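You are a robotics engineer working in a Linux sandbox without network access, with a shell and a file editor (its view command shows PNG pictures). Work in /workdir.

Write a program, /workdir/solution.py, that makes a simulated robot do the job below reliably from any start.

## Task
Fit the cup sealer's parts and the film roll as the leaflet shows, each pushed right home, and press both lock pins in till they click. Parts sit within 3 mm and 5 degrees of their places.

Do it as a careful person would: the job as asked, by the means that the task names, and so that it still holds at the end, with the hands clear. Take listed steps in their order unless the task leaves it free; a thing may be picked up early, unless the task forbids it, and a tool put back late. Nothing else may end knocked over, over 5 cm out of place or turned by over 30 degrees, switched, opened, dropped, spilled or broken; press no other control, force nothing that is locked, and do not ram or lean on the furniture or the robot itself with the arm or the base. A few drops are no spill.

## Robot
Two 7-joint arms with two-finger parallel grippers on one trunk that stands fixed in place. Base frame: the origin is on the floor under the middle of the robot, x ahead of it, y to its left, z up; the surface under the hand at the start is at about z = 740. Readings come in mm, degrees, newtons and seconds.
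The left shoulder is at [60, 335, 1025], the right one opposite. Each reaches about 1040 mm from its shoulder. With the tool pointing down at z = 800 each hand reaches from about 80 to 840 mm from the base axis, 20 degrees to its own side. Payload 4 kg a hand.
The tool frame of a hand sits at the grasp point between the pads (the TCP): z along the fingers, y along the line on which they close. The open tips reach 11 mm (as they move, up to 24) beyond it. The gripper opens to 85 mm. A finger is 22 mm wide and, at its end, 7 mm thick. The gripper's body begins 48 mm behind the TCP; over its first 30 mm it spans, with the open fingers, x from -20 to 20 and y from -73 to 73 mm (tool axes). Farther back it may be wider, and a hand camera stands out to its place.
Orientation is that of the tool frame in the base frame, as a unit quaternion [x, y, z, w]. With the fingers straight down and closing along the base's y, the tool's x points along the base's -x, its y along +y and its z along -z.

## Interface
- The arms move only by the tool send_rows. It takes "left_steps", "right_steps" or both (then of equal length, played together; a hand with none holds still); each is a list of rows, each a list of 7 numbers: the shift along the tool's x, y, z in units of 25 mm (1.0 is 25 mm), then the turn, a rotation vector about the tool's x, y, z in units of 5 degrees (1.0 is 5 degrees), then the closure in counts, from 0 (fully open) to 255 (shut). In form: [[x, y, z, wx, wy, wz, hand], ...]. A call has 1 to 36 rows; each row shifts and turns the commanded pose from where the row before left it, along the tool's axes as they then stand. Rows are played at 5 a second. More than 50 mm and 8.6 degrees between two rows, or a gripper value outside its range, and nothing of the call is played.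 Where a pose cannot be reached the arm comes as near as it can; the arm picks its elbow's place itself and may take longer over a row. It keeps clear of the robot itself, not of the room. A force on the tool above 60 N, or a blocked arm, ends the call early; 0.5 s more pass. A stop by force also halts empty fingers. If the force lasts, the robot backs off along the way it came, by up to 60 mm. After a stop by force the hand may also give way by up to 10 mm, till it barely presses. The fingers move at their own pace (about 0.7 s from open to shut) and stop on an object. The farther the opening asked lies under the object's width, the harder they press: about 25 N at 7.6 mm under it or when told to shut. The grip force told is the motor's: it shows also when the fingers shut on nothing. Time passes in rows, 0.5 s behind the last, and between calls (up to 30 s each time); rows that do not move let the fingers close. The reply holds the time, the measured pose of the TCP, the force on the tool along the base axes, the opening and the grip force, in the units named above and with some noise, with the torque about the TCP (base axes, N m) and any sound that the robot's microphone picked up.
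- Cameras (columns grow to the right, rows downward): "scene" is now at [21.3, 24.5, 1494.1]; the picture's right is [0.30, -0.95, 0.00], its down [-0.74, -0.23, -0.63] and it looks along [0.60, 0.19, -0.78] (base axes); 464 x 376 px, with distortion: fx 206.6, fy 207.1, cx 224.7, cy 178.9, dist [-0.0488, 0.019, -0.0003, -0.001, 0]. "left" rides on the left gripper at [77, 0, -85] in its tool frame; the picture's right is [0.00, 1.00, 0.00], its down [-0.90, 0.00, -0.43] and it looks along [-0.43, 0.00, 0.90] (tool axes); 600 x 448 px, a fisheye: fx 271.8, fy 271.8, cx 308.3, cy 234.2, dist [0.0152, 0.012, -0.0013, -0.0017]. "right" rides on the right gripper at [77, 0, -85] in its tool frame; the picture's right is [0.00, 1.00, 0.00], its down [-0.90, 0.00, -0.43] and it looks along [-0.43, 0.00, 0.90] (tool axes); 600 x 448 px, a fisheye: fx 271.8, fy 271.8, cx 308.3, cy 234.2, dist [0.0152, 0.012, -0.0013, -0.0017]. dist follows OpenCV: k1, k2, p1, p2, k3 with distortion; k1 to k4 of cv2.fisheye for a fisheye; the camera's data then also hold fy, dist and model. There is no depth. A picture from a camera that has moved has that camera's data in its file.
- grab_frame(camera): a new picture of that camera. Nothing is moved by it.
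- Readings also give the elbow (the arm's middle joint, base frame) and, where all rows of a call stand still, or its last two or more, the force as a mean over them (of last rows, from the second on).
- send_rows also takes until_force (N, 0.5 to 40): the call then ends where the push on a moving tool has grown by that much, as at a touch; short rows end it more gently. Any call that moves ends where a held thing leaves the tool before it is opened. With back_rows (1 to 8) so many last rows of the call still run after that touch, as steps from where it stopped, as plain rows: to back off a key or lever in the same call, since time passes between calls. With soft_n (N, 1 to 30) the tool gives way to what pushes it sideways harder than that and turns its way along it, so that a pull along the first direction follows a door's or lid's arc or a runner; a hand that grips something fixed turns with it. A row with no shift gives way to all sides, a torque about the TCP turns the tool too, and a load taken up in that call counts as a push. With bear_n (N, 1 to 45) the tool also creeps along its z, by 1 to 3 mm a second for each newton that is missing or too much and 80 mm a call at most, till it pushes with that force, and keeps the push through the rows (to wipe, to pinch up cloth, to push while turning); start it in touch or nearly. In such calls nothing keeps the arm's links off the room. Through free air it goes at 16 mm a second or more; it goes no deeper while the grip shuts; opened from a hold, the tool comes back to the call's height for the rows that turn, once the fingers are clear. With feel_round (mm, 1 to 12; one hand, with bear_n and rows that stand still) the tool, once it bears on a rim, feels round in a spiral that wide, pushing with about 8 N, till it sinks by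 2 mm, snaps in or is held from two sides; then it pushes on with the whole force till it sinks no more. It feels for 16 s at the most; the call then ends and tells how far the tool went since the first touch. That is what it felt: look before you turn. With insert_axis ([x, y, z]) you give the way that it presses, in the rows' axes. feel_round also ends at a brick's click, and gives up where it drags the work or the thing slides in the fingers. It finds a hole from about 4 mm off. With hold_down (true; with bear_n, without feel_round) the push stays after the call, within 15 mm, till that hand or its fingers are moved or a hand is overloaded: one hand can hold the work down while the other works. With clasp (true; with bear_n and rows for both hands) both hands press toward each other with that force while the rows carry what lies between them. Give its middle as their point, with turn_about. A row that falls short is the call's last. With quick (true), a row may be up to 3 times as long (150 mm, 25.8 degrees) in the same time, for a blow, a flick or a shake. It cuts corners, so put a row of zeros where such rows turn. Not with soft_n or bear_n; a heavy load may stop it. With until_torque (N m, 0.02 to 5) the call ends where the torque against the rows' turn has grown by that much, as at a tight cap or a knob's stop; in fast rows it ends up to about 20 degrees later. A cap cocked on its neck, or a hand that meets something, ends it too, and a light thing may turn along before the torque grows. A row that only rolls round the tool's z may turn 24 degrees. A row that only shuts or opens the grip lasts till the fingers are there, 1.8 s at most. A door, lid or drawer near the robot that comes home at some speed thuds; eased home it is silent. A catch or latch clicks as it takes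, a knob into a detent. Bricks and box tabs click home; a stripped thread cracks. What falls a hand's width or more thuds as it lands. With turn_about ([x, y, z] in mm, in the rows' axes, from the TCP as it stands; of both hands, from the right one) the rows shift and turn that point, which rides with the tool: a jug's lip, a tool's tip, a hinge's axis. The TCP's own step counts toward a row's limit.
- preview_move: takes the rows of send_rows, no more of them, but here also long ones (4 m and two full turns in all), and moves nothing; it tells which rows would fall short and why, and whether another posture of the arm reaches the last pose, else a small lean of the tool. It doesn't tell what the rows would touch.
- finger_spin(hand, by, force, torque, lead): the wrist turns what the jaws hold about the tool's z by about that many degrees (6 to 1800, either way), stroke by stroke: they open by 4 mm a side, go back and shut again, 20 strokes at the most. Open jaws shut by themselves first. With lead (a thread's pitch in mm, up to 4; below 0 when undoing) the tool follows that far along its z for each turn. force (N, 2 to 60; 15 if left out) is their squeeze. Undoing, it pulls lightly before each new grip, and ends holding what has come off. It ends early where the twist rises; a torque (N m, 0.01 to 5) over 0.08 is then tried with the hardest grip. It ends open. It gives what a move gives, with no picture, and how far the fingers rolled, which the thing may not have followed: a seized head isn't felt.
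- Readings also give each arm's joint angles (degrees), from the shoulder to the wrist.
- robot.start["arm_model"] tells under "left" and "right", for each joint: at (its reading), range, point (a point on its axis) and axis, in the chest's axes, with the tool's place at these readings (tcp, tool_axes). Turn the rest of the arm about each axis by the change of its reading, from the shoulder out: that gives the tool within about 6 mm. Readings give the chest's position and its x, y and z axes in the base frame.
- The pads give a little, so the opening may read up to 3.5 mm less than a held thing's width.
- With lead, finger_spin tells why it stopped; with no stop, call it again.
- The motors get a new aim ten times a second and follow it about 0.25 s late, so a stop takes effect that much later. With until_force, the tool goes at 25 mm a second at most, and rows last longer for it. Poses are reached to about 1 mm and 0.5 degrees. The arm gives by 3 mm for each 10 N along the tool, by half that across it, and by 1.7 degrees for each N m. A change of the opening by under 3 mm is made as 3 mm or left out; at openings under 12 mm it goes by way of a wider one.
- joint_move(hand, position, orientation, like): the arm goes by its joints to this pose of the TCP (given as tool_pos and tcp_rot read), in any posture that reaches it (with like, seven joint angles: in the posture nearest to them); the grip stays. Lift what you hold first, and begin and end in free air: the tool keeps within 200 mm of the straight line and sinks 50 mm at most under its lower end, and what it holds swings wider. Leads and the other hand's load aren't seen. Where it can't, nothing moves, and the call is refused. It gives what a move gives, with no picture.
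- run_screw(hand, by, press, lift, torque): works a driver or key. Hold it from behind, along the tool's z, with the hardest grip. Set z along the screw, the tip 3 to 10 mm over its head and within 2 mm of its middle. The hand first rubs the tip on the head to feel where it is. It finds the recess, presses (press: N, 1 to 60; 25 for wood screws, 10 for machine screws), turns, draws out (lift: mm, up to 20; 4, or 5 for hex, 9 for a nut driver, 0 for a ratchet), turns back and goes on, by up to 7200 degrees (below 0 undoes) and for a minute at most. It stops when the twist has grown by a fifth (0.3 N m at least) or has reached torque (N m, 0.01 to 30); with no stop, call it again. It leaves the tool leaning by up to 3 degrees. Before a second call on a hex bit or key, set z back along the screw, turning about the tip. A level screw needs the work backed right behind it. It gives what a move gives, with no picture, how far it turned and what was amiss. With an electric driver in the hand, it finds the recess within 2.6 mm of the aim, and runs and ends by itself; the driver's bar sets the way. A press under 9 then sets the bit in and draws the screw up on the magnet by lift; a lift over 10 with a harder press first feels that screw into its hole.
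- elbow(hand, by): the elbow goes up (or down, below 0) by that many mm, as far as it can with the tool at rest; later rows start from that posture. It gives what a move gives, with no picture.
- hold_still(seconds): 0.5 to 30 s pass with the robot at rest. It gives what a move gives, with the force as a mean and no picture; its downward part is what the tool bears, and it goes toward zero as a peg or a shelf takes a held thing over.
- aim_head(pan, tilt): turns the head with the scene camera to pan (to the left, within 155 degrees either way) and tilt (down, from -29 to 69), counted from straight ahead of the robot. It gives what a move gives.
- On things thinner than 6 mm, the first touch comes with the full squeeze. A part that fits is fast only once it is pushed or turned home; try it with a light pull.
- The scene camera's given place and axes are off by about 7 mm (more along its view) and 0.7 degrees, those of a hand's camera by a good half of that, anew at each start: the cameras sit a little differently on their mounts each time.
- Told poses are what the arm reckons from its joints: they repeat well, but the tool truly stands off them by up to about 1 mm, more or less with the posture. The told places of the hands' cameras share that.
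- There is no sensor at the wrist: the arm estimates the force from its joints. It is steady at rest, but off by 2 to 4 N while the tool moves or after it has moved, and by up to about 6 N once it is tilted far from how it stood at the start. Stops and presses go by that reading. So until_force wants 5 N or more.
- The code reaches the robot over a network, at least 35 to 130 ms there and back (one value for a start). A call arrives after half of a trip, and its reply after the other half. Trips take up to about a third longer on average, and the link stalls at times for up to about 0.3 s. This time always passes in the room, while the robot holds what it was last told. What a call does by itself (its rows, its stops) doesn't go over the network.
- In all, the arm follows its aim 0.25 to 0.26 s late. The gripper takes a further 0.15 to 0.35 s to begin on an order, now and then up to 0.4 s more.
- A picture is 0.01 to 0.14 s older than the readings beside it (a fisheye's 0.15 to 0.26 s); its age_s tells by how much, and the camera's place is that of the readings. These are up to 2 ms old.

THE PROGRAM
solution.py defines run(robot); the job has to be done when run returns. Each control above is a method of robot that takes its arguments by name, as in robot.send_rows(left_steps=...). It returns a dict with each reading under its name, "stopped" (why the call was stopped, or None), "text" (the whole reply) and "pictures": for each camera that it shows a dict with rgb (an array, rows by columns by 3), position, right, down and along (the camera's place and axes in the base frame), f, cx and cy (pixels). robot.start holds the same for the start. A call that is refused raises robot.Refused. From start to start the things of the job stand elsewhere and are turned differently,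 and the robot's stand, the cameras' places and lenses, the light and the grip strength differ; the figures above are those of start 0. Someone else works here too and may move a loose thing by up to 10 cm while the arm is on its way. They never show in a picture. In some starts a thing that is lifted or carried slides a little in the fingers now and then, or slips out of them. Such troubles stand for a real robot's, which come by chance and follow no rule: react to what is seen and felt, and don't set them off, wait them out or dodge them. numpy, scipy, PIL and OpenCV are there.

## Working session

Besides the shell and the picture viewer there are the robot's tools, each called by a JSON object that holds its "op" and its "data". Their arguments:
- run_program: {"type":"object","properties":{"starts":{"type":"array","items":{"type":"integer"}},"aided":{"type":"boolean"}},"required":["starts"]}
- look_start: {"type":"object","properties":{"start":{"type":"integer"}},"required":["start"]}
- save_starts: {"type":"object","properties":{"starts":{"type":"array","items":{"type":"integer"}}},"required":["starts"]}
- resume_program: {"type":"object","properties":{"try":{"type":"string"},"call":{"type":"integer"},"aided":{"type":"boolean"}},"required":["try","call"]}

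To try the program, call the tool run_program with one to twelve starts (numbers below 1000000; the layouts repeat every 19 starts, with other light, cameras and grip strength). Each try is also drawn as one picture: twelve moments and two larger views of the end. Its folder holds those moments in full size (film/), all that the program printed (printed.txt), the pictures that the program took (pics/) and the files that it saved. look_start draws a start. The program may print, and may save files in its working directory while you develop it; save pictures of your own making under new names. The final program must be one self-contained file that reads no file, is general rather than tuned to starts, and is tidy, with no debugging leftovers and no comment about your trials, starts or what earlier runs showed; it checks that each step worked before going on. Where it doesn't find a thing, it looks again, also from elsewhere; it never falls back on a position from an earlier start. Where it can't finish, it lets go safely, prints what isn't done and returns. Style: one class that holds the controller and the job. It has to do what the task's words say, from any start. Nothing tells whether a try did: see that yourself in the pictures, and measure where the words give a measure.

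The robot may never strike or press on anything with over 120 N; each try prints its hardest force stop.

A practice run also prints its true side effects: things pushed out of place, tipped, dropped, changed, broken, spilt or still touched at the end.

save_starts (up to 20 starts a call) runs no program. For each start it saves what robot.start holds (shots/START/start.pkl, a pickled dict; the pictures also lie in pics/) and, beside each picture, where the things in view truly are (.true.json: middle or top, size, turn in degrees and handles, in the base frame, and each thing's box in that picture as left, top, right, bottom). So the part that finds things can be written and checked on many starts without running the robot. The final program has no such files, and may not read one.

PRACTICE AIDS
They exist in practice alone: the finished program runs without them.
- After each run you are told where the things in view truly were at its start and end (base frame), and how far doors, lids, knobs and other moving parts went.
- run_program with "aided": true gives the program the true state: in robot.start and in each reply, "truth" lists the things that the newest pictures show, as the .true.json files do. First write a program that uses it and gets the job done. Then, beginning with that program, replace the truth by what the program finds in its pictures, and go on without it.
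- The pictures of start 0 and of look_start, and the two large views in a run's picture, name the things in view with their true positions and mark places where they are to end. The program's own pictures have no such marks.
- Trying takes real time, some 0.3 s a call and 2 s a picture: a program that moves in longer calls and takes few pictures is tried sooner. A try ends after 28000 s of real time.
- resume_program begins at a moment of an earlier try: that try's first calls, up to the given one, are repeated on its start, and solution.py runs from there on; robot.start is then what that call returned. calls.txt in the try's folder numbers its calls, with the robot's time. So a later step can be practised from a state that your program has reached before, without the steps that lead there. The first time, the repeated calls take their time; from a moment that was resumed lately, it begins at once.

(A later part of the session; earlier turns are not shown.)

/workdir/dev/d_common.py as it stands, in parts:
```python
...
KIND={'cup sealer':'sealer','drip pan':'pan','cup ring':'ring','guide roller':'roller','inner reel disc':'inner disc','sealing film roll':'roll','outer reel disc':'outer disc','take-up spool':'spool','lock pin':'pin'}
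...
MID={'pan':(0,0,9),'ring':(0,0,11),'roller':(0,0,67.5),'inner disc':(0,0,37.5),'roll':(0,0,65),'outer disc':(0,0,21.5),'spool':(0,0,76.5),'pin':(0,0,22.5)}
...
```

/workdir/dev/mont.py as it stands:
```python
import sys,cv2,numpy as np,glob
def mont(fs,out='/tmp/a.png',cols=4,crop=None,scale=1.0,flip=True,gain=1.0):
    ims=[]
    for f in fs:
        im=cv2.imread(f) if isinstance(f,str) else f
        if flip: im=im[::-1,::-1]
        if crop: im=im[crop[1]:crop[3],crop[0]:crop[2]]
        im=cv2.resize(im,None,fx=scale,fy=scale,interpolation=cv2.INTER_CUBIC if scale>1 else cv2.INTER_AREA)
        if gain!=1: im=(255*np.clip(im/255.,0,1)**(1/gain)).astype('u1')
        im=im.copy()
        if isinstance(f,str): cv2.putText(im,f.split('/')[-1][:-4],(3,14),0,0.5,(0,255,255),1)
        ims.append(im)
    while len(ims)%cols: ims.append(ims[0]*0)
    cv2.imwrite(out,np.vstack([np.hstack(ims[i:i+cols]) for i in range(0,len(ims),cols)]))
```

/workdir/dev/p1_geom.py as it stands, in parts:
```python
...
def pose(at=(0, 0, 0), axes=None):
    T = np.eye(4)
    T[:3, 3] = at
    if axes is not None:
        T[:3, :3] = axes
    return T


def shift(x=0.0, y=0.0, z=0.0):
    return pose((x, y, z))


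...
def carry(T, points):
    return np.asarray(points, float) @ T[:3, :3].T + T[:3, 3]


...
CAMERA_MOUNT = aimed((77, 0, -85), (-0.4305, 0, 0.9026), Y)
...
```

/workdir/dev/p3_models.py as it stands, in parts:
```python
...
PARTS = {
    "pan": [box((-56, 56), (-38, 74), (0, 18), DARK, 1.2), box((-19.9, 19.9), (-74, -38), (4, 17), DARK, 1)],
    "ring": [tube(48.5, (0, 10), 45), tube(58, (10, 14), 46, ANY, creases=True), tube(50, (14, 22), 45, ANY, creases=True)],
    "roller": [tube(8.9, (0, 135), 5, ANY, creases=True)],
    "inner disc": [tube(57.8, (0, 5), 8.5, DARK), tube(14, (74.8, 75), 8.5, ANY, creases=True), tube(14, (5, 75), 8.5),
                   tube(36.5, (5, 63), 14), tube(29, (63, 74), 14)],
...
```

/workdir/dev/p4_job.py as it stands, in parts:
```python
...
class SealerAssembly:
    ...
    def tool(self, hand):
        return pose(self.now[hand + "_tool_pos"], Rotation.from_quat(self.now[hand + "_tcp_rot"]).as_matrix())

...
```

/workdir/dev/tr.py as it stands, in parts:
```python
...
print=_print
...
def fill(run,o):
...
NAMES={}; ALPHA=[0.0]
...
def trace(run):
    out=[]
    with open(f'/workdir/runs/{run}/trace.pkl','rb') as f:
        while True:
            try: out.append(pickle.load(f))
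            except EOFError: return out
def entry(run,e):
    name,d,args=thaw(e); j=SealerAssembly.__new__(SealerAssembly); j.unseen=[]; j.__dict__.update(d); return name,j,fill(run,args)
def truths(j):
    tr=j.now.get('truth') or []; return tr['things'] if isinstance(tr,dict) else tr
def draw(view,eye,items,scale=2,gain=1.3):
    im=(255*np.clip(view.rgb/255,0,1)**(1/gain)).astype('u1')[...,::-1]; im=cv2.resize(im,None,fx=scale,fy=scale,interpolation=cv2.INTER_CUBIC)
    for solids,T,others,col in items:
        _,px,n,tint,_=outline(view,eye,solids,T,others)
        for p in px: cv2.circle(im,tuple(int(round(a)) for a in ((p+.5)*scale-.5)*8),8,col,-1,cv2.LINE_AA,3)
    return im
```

```bash
cd /workdir/runs; sed -n '/DONE drip/,/PLAN left lock/p' 011_start12/log.txt | grep -v "track\|SAVED\|sealer" | cut -c1-150
```

```text
[139 295s] DONE drip pan
[139 295s] PLAN cup ring left cost 58 tilt 0 w 6.4 cam dn n=12 1.8s
[160 324s]   grip left 6.0 39.8
[166 329s]   held  true-est [1.  0.2 0. ] 1
[170 336s]   held  true-est [0.5 0.4 0.9] 1
[176 342s]   held  true-est [ 0.8 -0.4  1.5] 1
[182 347s]   held  true-est [0.7 0.5 1.4] 1
[186 350s]   enter rim 10 left 17.4
[187 353s]     send l 14.4mm {'until_f': 6} F [-0.6 -0.9 -1.9] at [ -23.5 -112.6  170.6] o 5.5  
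[188 355s]     send l 9.5mm {'until_f': 8.0} F [-1.6 -1.  -0.3] at [ -23.1 -113.   168.7] o 5.5 STOP row 6 (left hand): the force on the tool changed 
[188 355s]   slid cup ring short 0 left 0.9 felt True
[191 359s] DONE cup ring
[191 359s] PLAN left guide roller right cost 72 tilt 30 w 17.7 cam dn n=12 2.0s
[216 392s]   grip right 17.2 41.1
[222 398s]   held  true-est [0.3 0.6 1.5] -0
[231 414s]   held  true-est [-3.3 -0.2  2.8] -4
[237 420s]   held  true-est [-3.1 -0.5  3.4] -4
[241 423s]   enter rim 146.0 left 153.6
[242 425s]     send r 14.6mm {'until_f': 6} F [ 1.2 -0.4  0.7] at [ -83.6 -160.3  162.7] o 17.2 STOP row 9 (right hand): the force on the tool changed
[243 427s]     send r 7.7mm {'until_f': 6} F [ 0.4 -0.9  0.4] at [ -83.4 -160.3  162.6] o 17.2 STOP row 6 (right hand): the force on the tool changed 
[244 441s]     send r 0.0mm {'bear_n': 7, 'feel_ro': 4} F [-0.1 -2.1  1.3] at [-82.8 -84.1 164.8] o 17.2  {'the right tool went since the first touch'
[246 446s]     send r 66.7mm {'until_f': 8.0} F [ 2.7 -1.9 -3.5] at [-83.  -20.7 164.1] o 17.2  
[247 448s]     send r 13.8mm {'until_f': 8.0} F [ 1.3 -2.1 -2.6] at [-83.2 -14.7 164. ] o 17.2 STOP row 9 (right hand): the force on the tool changed 
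[247 448s]   slid left guide roller short 0 left 1.1 felt True
[250 455s]   PUSH left guide roller
[260 466s]     send r 23.5mm {'until_f': 8.0} F [ 1.2 -0.9  1.4] at [-79.7 -41.6 152.5] o 12.4  
[261 468s]     send r 12.8mm {'until_f': 8.0} F [ 1.2 -2.2  2. ] at [-80.7 -35.2 152.8] o 12.4 STOP row 10 (right hand): the force on the tool changed
[261 468s]   slid left guide roller short 0 left -0.3 felt True
[262 470s]   pushed True
[262 470s] DONE left guide roller
[262 470s] PLAN right guide roller left cost 65 tilt 30 w 17.7 cam dn n=7 1.6s
[288 507s]   grip left 17.7 41.2
[294 512s]   held  true-est [0.8 0.6 0.2] -0
[299 523s]   held  true-est [0.6 0.1 0.5] 0
[305 528s]   held  true-est [0.5 0.  0.4] 0
[309 532s]   enter rim 146.0 left 153.3
[310 534s]     send l 14.3mm {'until_f': 6} F [ 0.9 -1.4  1.1] at [  86.2 -152.3  160.9] o 17.7  
[311 542s]     send l 132.6mm {'until_f': 8.0} F [ 1.2 -2.3  0.9] at [ 87.3 -18.6 161.9] o 17.7  
[312 544s]     send l 11.6mm {'until_f': 8.0} F [ 1.6 -2.3  0.4] at [ 87.2 -15.1 161.6] o 17.7 STOP row 8 (left hand): the force on the tool changed b
[312 544s]   slid right guide roller short 0 left 1.4 felt True
[315 550s]   PUSH right guide roller
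[325 561s]     send l 23.1mm {'until_f': 8.0} F [ 2.3 -1.8  3. ] at [ 79.4 -41.7 154.1] o 12.9  
[326 563s]     send l 12.9mm {'until_f': 8.0} F [ 2.2 -3.   3.1] at [ 78.8 -35.7 154.2] o 12.9 STOP row 10 (left hand): the force on the tool changed 
[326 563s]   slid right guide roller short 0 left 0.2 felt True
[327 564s]   pushed True
[327 564s] DONE right guide roller
[327 564s] PLAN inner reel disc left cost 69 tilt 45 w 4 cam dn n=5 0.8s
[351 597s]   grip left 3.9 37.1
[357 602s]   held  true-est [ 0.2 -0.4  1.1] -0
[361 612s]   held  true-est [-0.4 -0.1  1.3] -0
[367 617s]   held  true-est [ 0.  -0.2  2. ] 0
[371 620s]   enter rim 178.0 left 184.4
[372 623s]     send l 13.4mm {'until_f': 6} F [ 3.5 -1.8  0.6] at [-118.2 -124.6  281.7] o 3.9 STOP row 9 (left hand): the force on the tool changed b
[373 624s]     send l 2.6mm {'until_f': 6} F [ 3.5 -1.5  0.7] at [-118.3 -124.6  281.6] o 3.9 STOP row 3 (left hand): the force on the tool changed b 
[374 632s]     send l 0.0mm {'bear_n': 7, 'feel_ro': 4} F [ 2.4 -0.7  0.6] at [-118.1  -43.7  282.3] o 3.9  {'the left tool went since the first touch
[376 638s]     send l 89.9mm {'until_f': 8.0} F [ 0.9 -2.8 -1.2] at [-117.5   42.2  283.2] o 3.9  
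[377 641s]     send l 13.5mm {'until_f': 8.0} F [ 0.2 -7.8  0.8] at [-117.8   48.1  283.2] o 3.9 STOP row 9 (left hand): the force on the tool changed
[377 641s]   slid inner reel disc short 0 left 0.9 felt True
[380 648s]   PUSH inner reel disc
[390 660s]     send l 23.4mm {'until_f': 8.0} F [ 1.9 -2.1  1.1] at [-118.1   15.3  252.5] o 20.7  
[391 663s]     send l 12.3mm {'until_f': 8.0} F [ 2.1 -2.7  1. ] at [-117.9   20.9  251.8] o 20.7 STOP row 9 (left hand): the force on the tool change
[391 663s]   slid inner reel disc short 0 left 0.0 felt True
[392 664s]   pushed True
[392 664s] DONE inner reel disc
[392 664s] PLAN film roll right cost 124 tilt 35 w 13.2 cam dn n=8 2.6s
[419 705s]   grip right 14.0 40.5
[425 711s]   held  true-est [ 0.7  0.4 -0.4] -1
[430 722s]   held  true-est [ 0.3 -0.7 -0.9] -0
[436 727s]   held  true-est [ 0.6 -0.5 -1.2] -0
[440 730s]   enter rim 173.0 left 179.0
[441 733s]     send r 13.0mm {'until_f': 6} F [ 1.8  0.2 -2.2] at [ -79.8 -177.4  254.1] o 13.6  
[442 740s]     send r 141.1mm {'until_f': 8.0} F [ 1.4  0.4 -2.2] at [-78.8 -37.7 253.2] o 13.6  
[442 740s]   slid film roll short 25 left 26.4 felt False
[445 746s]   PUSH film roll
[454 758s]     send r 51.0mm {'until_f': 8.0} F [ 0.9 -1.1  2.4] at [-117.4  -38.8  238.9] o 78.0  
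[455 760s]     send r 12.8mm {'until_f': 8.0} F [1.3 0.  1.5] at [-117.8  -33.   240.6] o 78.0 STOP row 9 (right hand): the force on the tool changed 
[455 760s]   slid film roll short 0 left 0.4 felt True
[456 762s]   pushed True
[456 762s] DONE film roll
[456 762s] PLAN outer reel disc right cost 51 tilt 30 w 26 cam dn n=8 1.3s
[478 790s]   grip right 25.3 40.5
[484 796s]   held  true-est [-0.3  0.   0.6] -1
[489 805s]   held  true-est [-2.2  0.   1.9] -6
[495 810s]   held  true-est [-1.8 -0.1  1.5] -5
[499 814s]   enter rim 69.0 left 75.7
[500 816s]     send r 13.7mm {'until_f': 6} F [ 0.7 -1.   2.9] at [-118.5 -114.5  247.9] o 25.3 STOP row 10 (right hand): the force on the tool change
[501 818s]     send r 5.3mm {'until_f': 6} F [ 1.7 -6.2  4.1] at [-119.  -113.2  247.2] o 25.3  
[502 822s]     send r 60.0mm {'until_f': 8.0} F [ 0.3 -2.3  4.6] at [-117.9  -49.6  247. ] o 25.3  
[503 823s]     send r 9.0mm {'until_f': 8.0} F [ 0.6 -1.9  4.3] at [-118.   -48.2  247.1] o 25.3 STOP row 6 (right hand): the force on the tool change
[503 823s]   slid outer reel disc short 0 left 1.0 felt True
[506 828s]   PUSH outer reel disc
[515 837s]     send r 24.0mm {'until_f': 8.0} F [0.6 0.1 1.5] at [-118.   -49.7  241.6] o 49.2  
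[516 840s]     send r 12.6mm {'until_f': 8.0} F [ 0.8 -1.6  1.6] at [-118.2  -43.8  241.7] o 49.7 STOP row 10 (right hand): the force on the tool chan
[516 840s]   slid outer reel disc short 0 left 0.0 felt True
[517 841s]   pushed True
[517 841s] DONE outer reel disc
[517 841s] PLAN take-up spool right cost 42 tilt 45 w 44 cam up n=14 1.8s
[541 872s]   grip right 43.2 40.4
[547 877s]   held  true-est [ 0.5 -0.3  1. ] -1
[554 893s]   held  true-est [-0.2  0.8 -0.1] 0
[560 898s]   held  true-est [-0.4 -0.5  0.2] 0
[564 902s]   enter rim 178.0 left 184.8
[565 905s]     send r 13.8mm {'until_f': 6} F [ 1.5 -0.6 -0.5] at [ 113.6 -174.2  243.4] o 43.2  
[566 912s]     send r 141.2mm {'until_f': 8.0} F [-1.5 -0.5  0.3] at [114.6 -31.5 243. ] o 43.2  
[567 914s]     send r 23.5mm {'until_f': 8.0} F [-1.   0.2 -0.1] at [114.4  -8.  242.9] o 43.2  
[568 916s]     send r 11.2mm {'until_f': 8.0} F [-0.3 -1.9 -0.2] at [114.4  -3.8 243.4] o 43.2 STOP row 7 (right hand): the force on the tool changed 
[568 916s]   slid take-up spool short 0 left 0.4 felt True
[571 923s]   PUSH take-up spool
[581 935s]     send r 23.8mm {'until_f': 8.0} F [ 0.1 -0.3  0.4] at [121.1 -49.4 237.8] o 31.3  
[582 937s]     send r 13.4mm {'until_f': 8.0} F [-1.2  0.4  0.4] at [121.1 -42.2 237.4] o 31.3 STOP row 11 (right hand): the force on the tool changed
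[582 937s]   slid take-up spool short 0 left -0.5 felt True
[583 939s]   pushed True
[583 939s] DONE take-up spool
[583 939s] PLAN left lock pin right cost 46 tilt 15 w 16 cam dn n=34 3.0s
```

View /workdir/runs/011_start12/film.png

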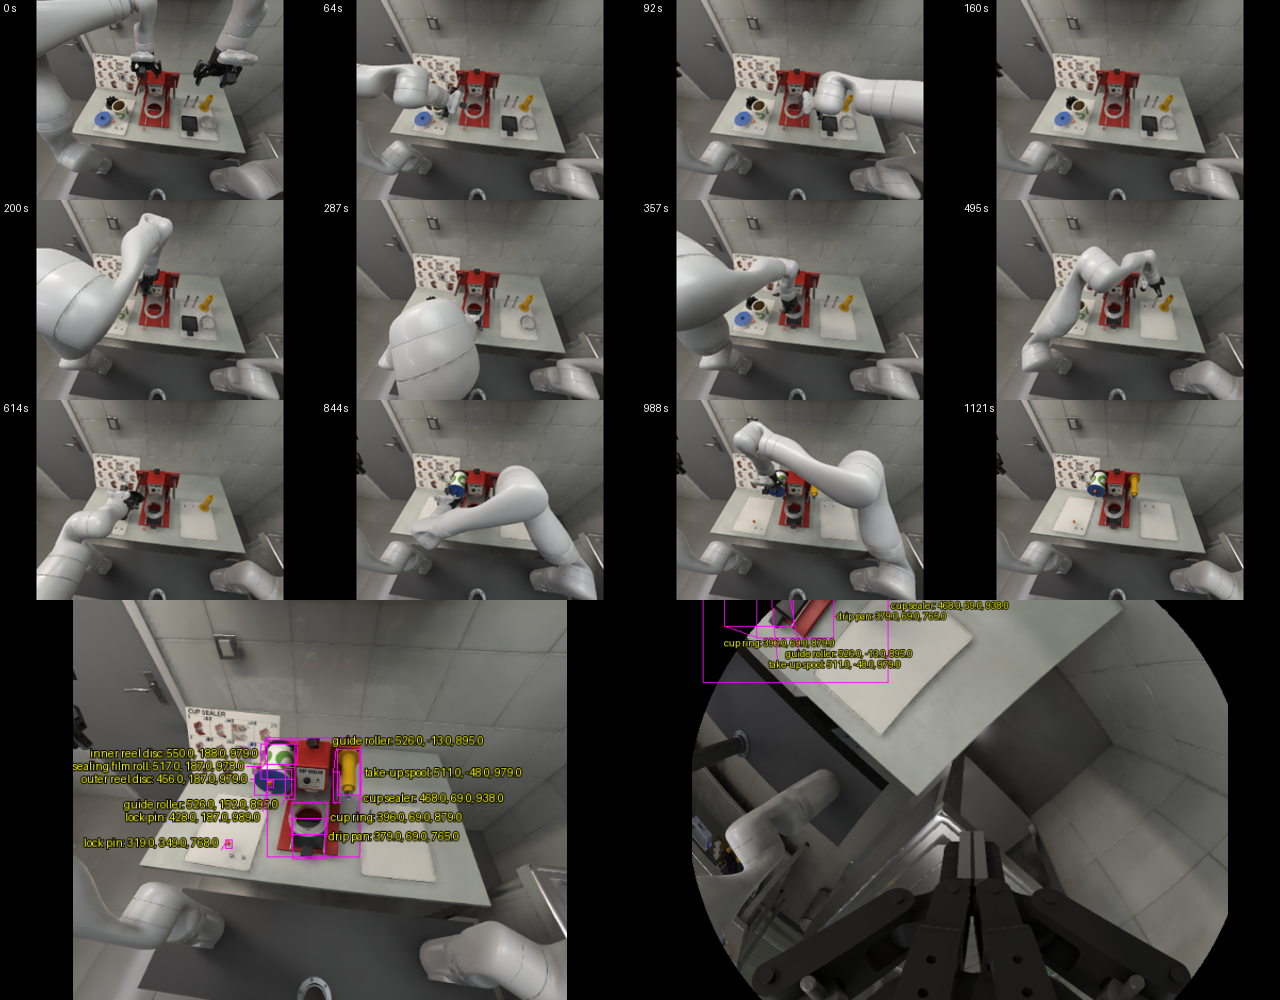

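```bash
cd /workdir/dev; export OMP_NUM_THREADS=1 OPENBLAS_NUM_THREADS=1
cat > /tmp/a.py <<'E'
exec(open('/workdir/dev/tr.py').read())
run='011_start12'; T=trace(run); ims=[]
for e in T:
    if e[0]=='track_held' and e[1]['robot'] in (126,237,495):
        name,j,(h,v)=entry(run,e); held=j.held[h]; v0=fill(run,held.first_view)
        eye=CAMERA_MOUNT@j.mounts[h]
        ims+= [draw(u._replace(balls=u.balls[:0]),eye,[(PARTS[held.kind],held.pose,[],(0,255,0))],1) for u in (v0,v)]
        print(NAMES[id(v0.rgb)][0],NAMES[id(v.rgb)][0])
im=np.vstack([np.hstack(ims[i:i+2]) for i in (0,2,4)]); cv2.imwrite('/tmp/m.png',im)
E
python /tmp/a.py
```

```text
137_left.png 151_left.png
249_right.png 269_right.png
524_right.png 540_right.png
```

View /tmp/m.png

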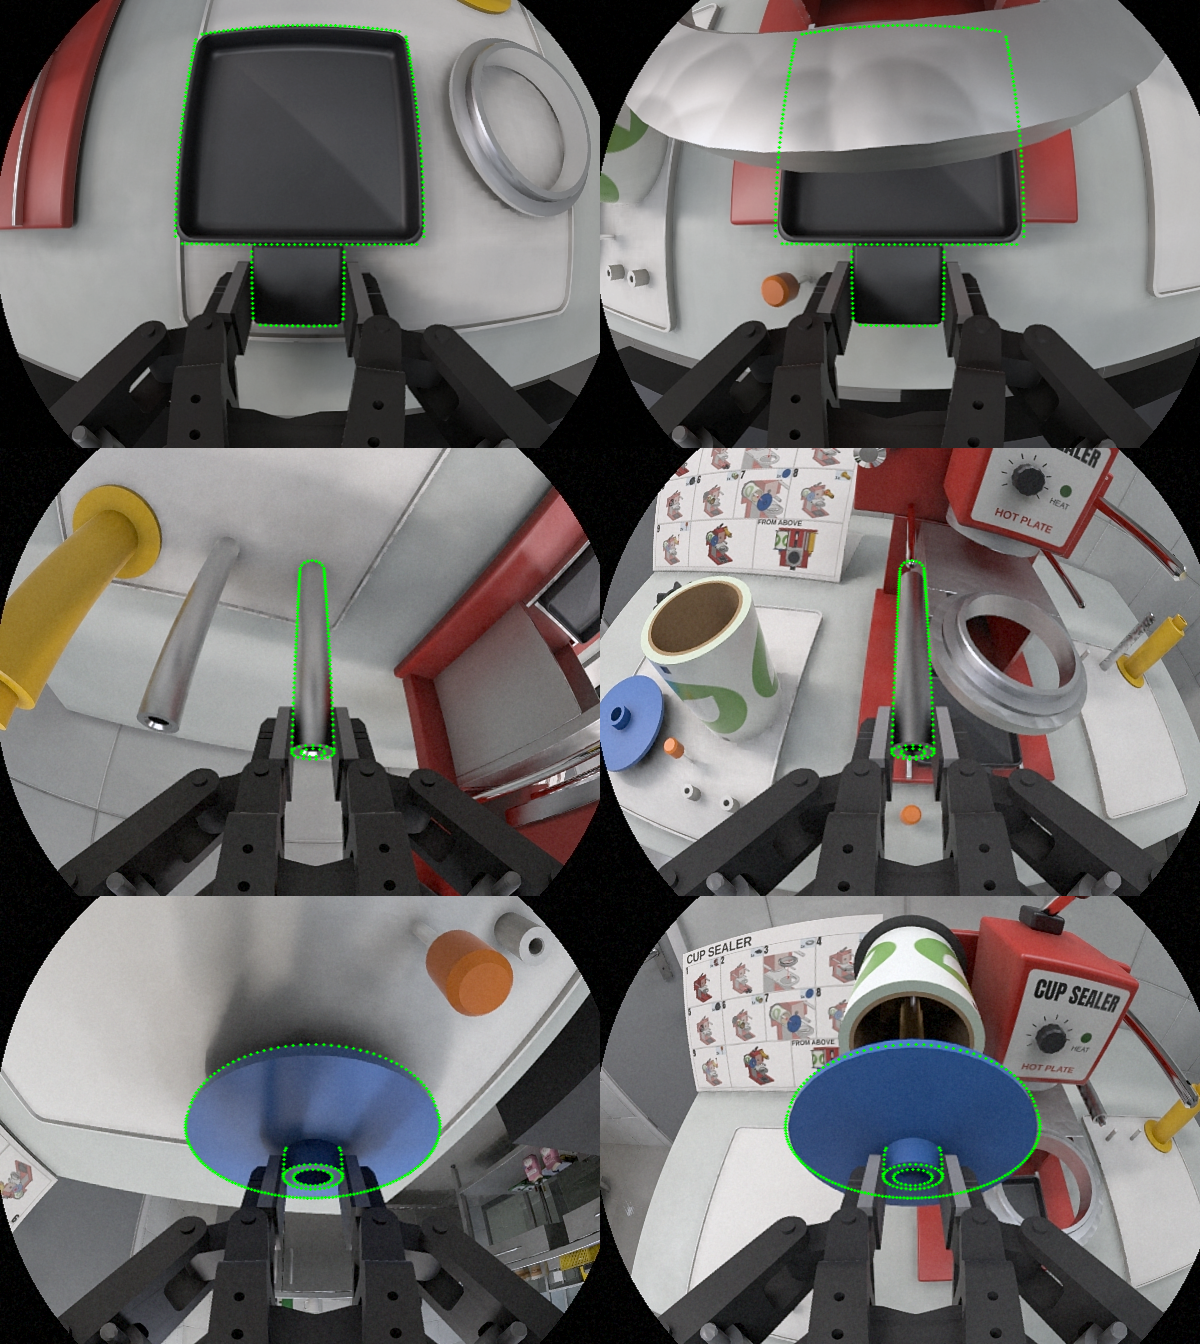

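```bash
cd /workdir/dev; export OMP_NUM_THREADS=1 OPENBLAS_NUM_THREADS=1; cat > /tmp/a.py <<'E'
exec(open('/workdir/dev/tr.py').read())
run='011_start7'; T=trace(run); ims=[]
for e in T:
    if e[0]=='track' and e[1]['robot'] in (150,156,225,273):
        name,j,(thing,views)=entry(run,e); v=views[-1]
        t=min([t for t in truths(j) if t['name']=='guide roller'],key=lambda t:np.linalg.norm(t['centre'][:2]-thing.pose[:2,3]))
        ims+= [draw(v,j.eye(v),[(PARTS['roller'],shift(*t['centre'][:2],746),[],(0,255,0))],2)[300:800,350:900]]
im=np.vstack([np.hstack(ims[i:i+2]) for i in (0,2)]); cv2.imwrite('/tmp/m.png',im)
E
python /tmp/a.py
```

```text
(no output)
```

View /tmp/m.png

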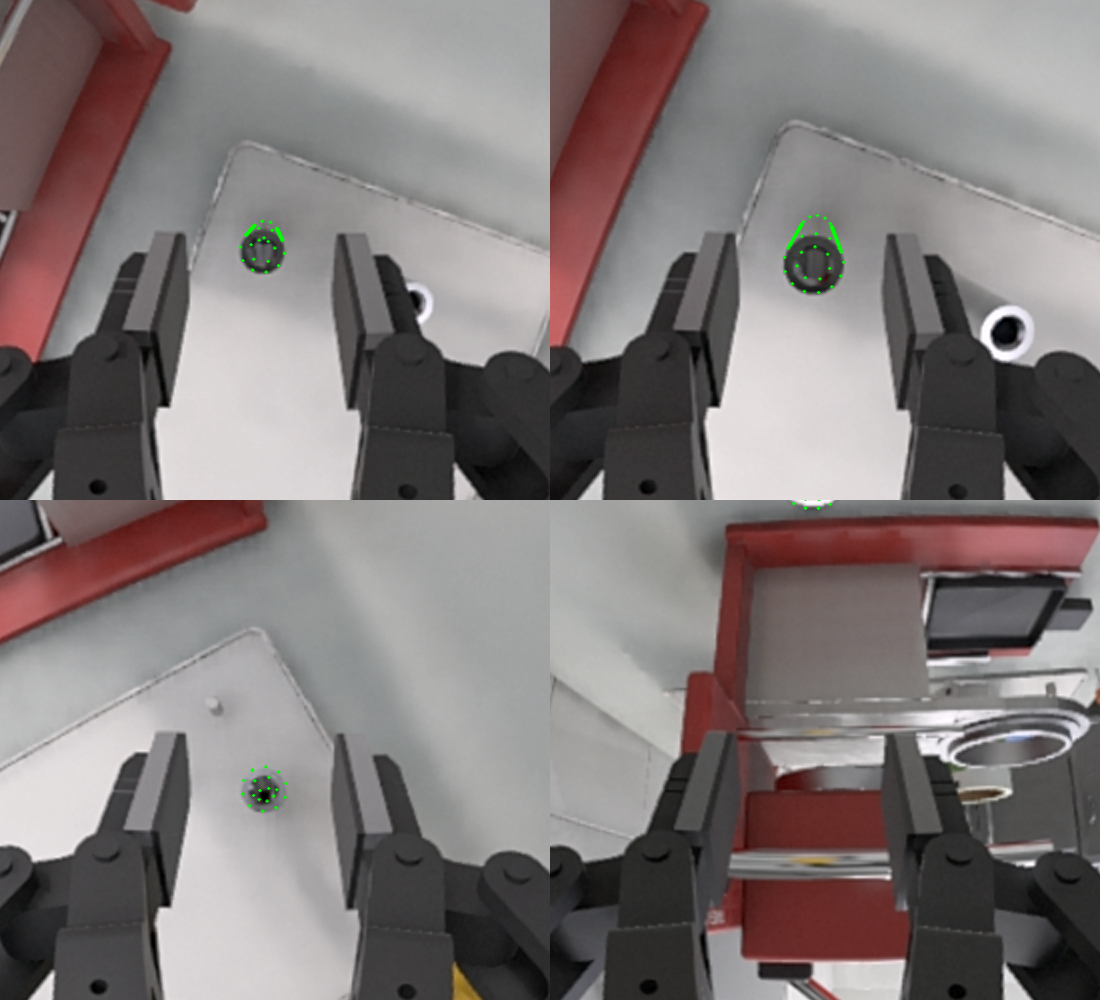

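```bash
cd /workdir/dev; export OMP_NUM_THREADS=1 OPENBLAS_NUM_THREADS=1; cat > /tmp/a.py <<'E'
exec(open('/workdir/dev/tr.py').read())
run='011_start12'; T=trace(run); ims=[]
for e in T:
    if e[0]=='track_held' and e[1]['robot'] in (117,120,126,222,231,237,484,489,495):
        name,j,(h,v)=entry(run,e); held=j.held[h]
        P=j.tool(h)@held.pose; c=carry(P,MID[held.kind])
        t=min([t for t in truths(j) if KIND.get(t['name'])==held.kind],key=lambda t:np.linalg.norm(t['centre']-c))
        print(e[1]['robot'],t,'\n    est',c,P[:3,2].round(2).tolist(),'toolx',j.tool(h)[:3,0].round(2).tolist(),'tooly',j.tool(h)[:3,1].round(2).tolist())
E
python /tmp/a.py; grep -B1 -A3 "feel_ro" ../runs/011_start12/log.txt | cut -c1-400 | grep feel_ro
```

```text
117 {'name': 'drip pan', 'centre': [358.0, -187.0, 853.0], 'size': [112.0, 148.0, 18.0], 'yaw': -90.0, 'tilt': 0, 'foot_top_z': [844.0, 862.0]} 
    est [ 358.1 -186.8  853.2] [-0.0, 0.01, 1.0] toolx [0.91, 0.01, 0.42] tooly [0.0, -1.0, 0.01]
120 {'name': 'drip pan', 'centre': [355.0, -67.0, 799.0], 'size': [112.0, 148.0, 18.0], 'yaw': -90.0, 'tilt': 0, 'foot_top_z': [790.0, 809.0]} 
    est [354.5 -66.6 799.8] [0.0, 0.0, 1.0] toolx [0.91, 0.0, 0.42] tooly [0.0, -1.0, 0.0]
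126 {'name': 'drip pan', 'centre': [355.0, 68.0, 777.0], 'size': [112.0, 148.0, 18.0], 'yaw': -90.0, 'tilt': 4, 'foot_top_z': [762.0, 791.0]} 
    est [355.1  68.2 781.5] [-0.0, -0.01, 1.0] toolx [0.9, -0.0, 0.43] tooly [-0.0, -1.0, -0.01]
222 {'name': 'guide roller', 'centre': [525.0, -165.0, 911.0], 'size': [18.0, 17.0, 135.0], 'yaw': -90.0, 'tilt': 0, 'foot_top_z': [844.0, 979.0]} 
    est [ 524.7 -165.8  912.5] [-0.0, 0.01, 1.0] toolx [-0.81, -0.3, -0.5] tooly [-0.34, 0.94, -0.01]
231 {'name': 'guide roller', 'centre': [345.0, 150.0, 892.0], 'size': [18.0, 17.0, 135.0], 'yaw': 89.0, 'tilt': 86, 'foot_top_z': [877.0, 906.0]} 
    est [344.3 150.5 896.2] [-1.0, -0.0, -0.0] toolx [0.5, 0.15, 0.85] tooly [0.0, -0.98, 0.18]
237 {'name': 'guide roller', 'centre': [374.0, 150.0, 891.0], 'size': [18.0, 17.0, 135.0], 'yaw': 89.0, 'tilt': 86, 'foot_top_z': [876.0, 906.0]} 
    est [372.6 150.2 895.4] [-1.0, -0.0, -0.0] toolx [0.5, 0.15, 0.85] tooly [0.0, -0.98, 0.18]
484 {'name': 'outer reel disc', 'centre': [336.0, 444.0, 868.0], 'size': [116.0, 116.0, 43.0], 'yaw': -92.0, 'tilt': 0, 'foot_top_z': [847.0, 890.0]} 
    est [336.2 443.4 868.4] [-0.0, -0.01, 1.0] toolx [0.16, -0.85, -0.51] tooly [-0.98, -0.18, -0.0]
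489 {'name': 'outer reel disc', 'centre': [354.0, 188.0, 977.0], 'size': [116.0, 116.0, 43.0], 'yaw': -69.0, 'tilt': 84, 'foot_top_z': [905.0, 1050.0]} 
    est [353.5 188.  979.9] [-1.0, 0.0, 0.0] toolx [0.5, -0.0, 0.86] tooly [-0.0, -1.0, -0.0]
495 {'name': 'outer reel disc', 'centre': [382.0, 188.0, 977.0], 'size': [116.0, 116.0, 43.0], 'yaw': -70.0, 'tilt': 85, 'foot_top_z': [904.0, 1049.0]} 
    est [381.6 187.9 979.3] [-1.0, 0.01, -0.0] toolx [0.5, -0.01, 0.87] tooly [-0.01, -1.0, -0.0]
[244 441s]     send r 0.0mm {'bear_n': 7, 'feel_ro': 4} F [-0.1 -2.1  1.3] at [-82.8 -84.1 164.8] o 17.2  {'the right tool went since the first touch': [76.1, -0.2, 2.3]}
[374 632s]     send l 0.0mm {'bear_n': 7, 'feel_ro': 4} F [ 2.4 -0.7  0.6] at [-118.1  -43.7  282.3] o 3.9  {'the left tool went since the first touch': [80.4, 0.5, 0.8]}
```

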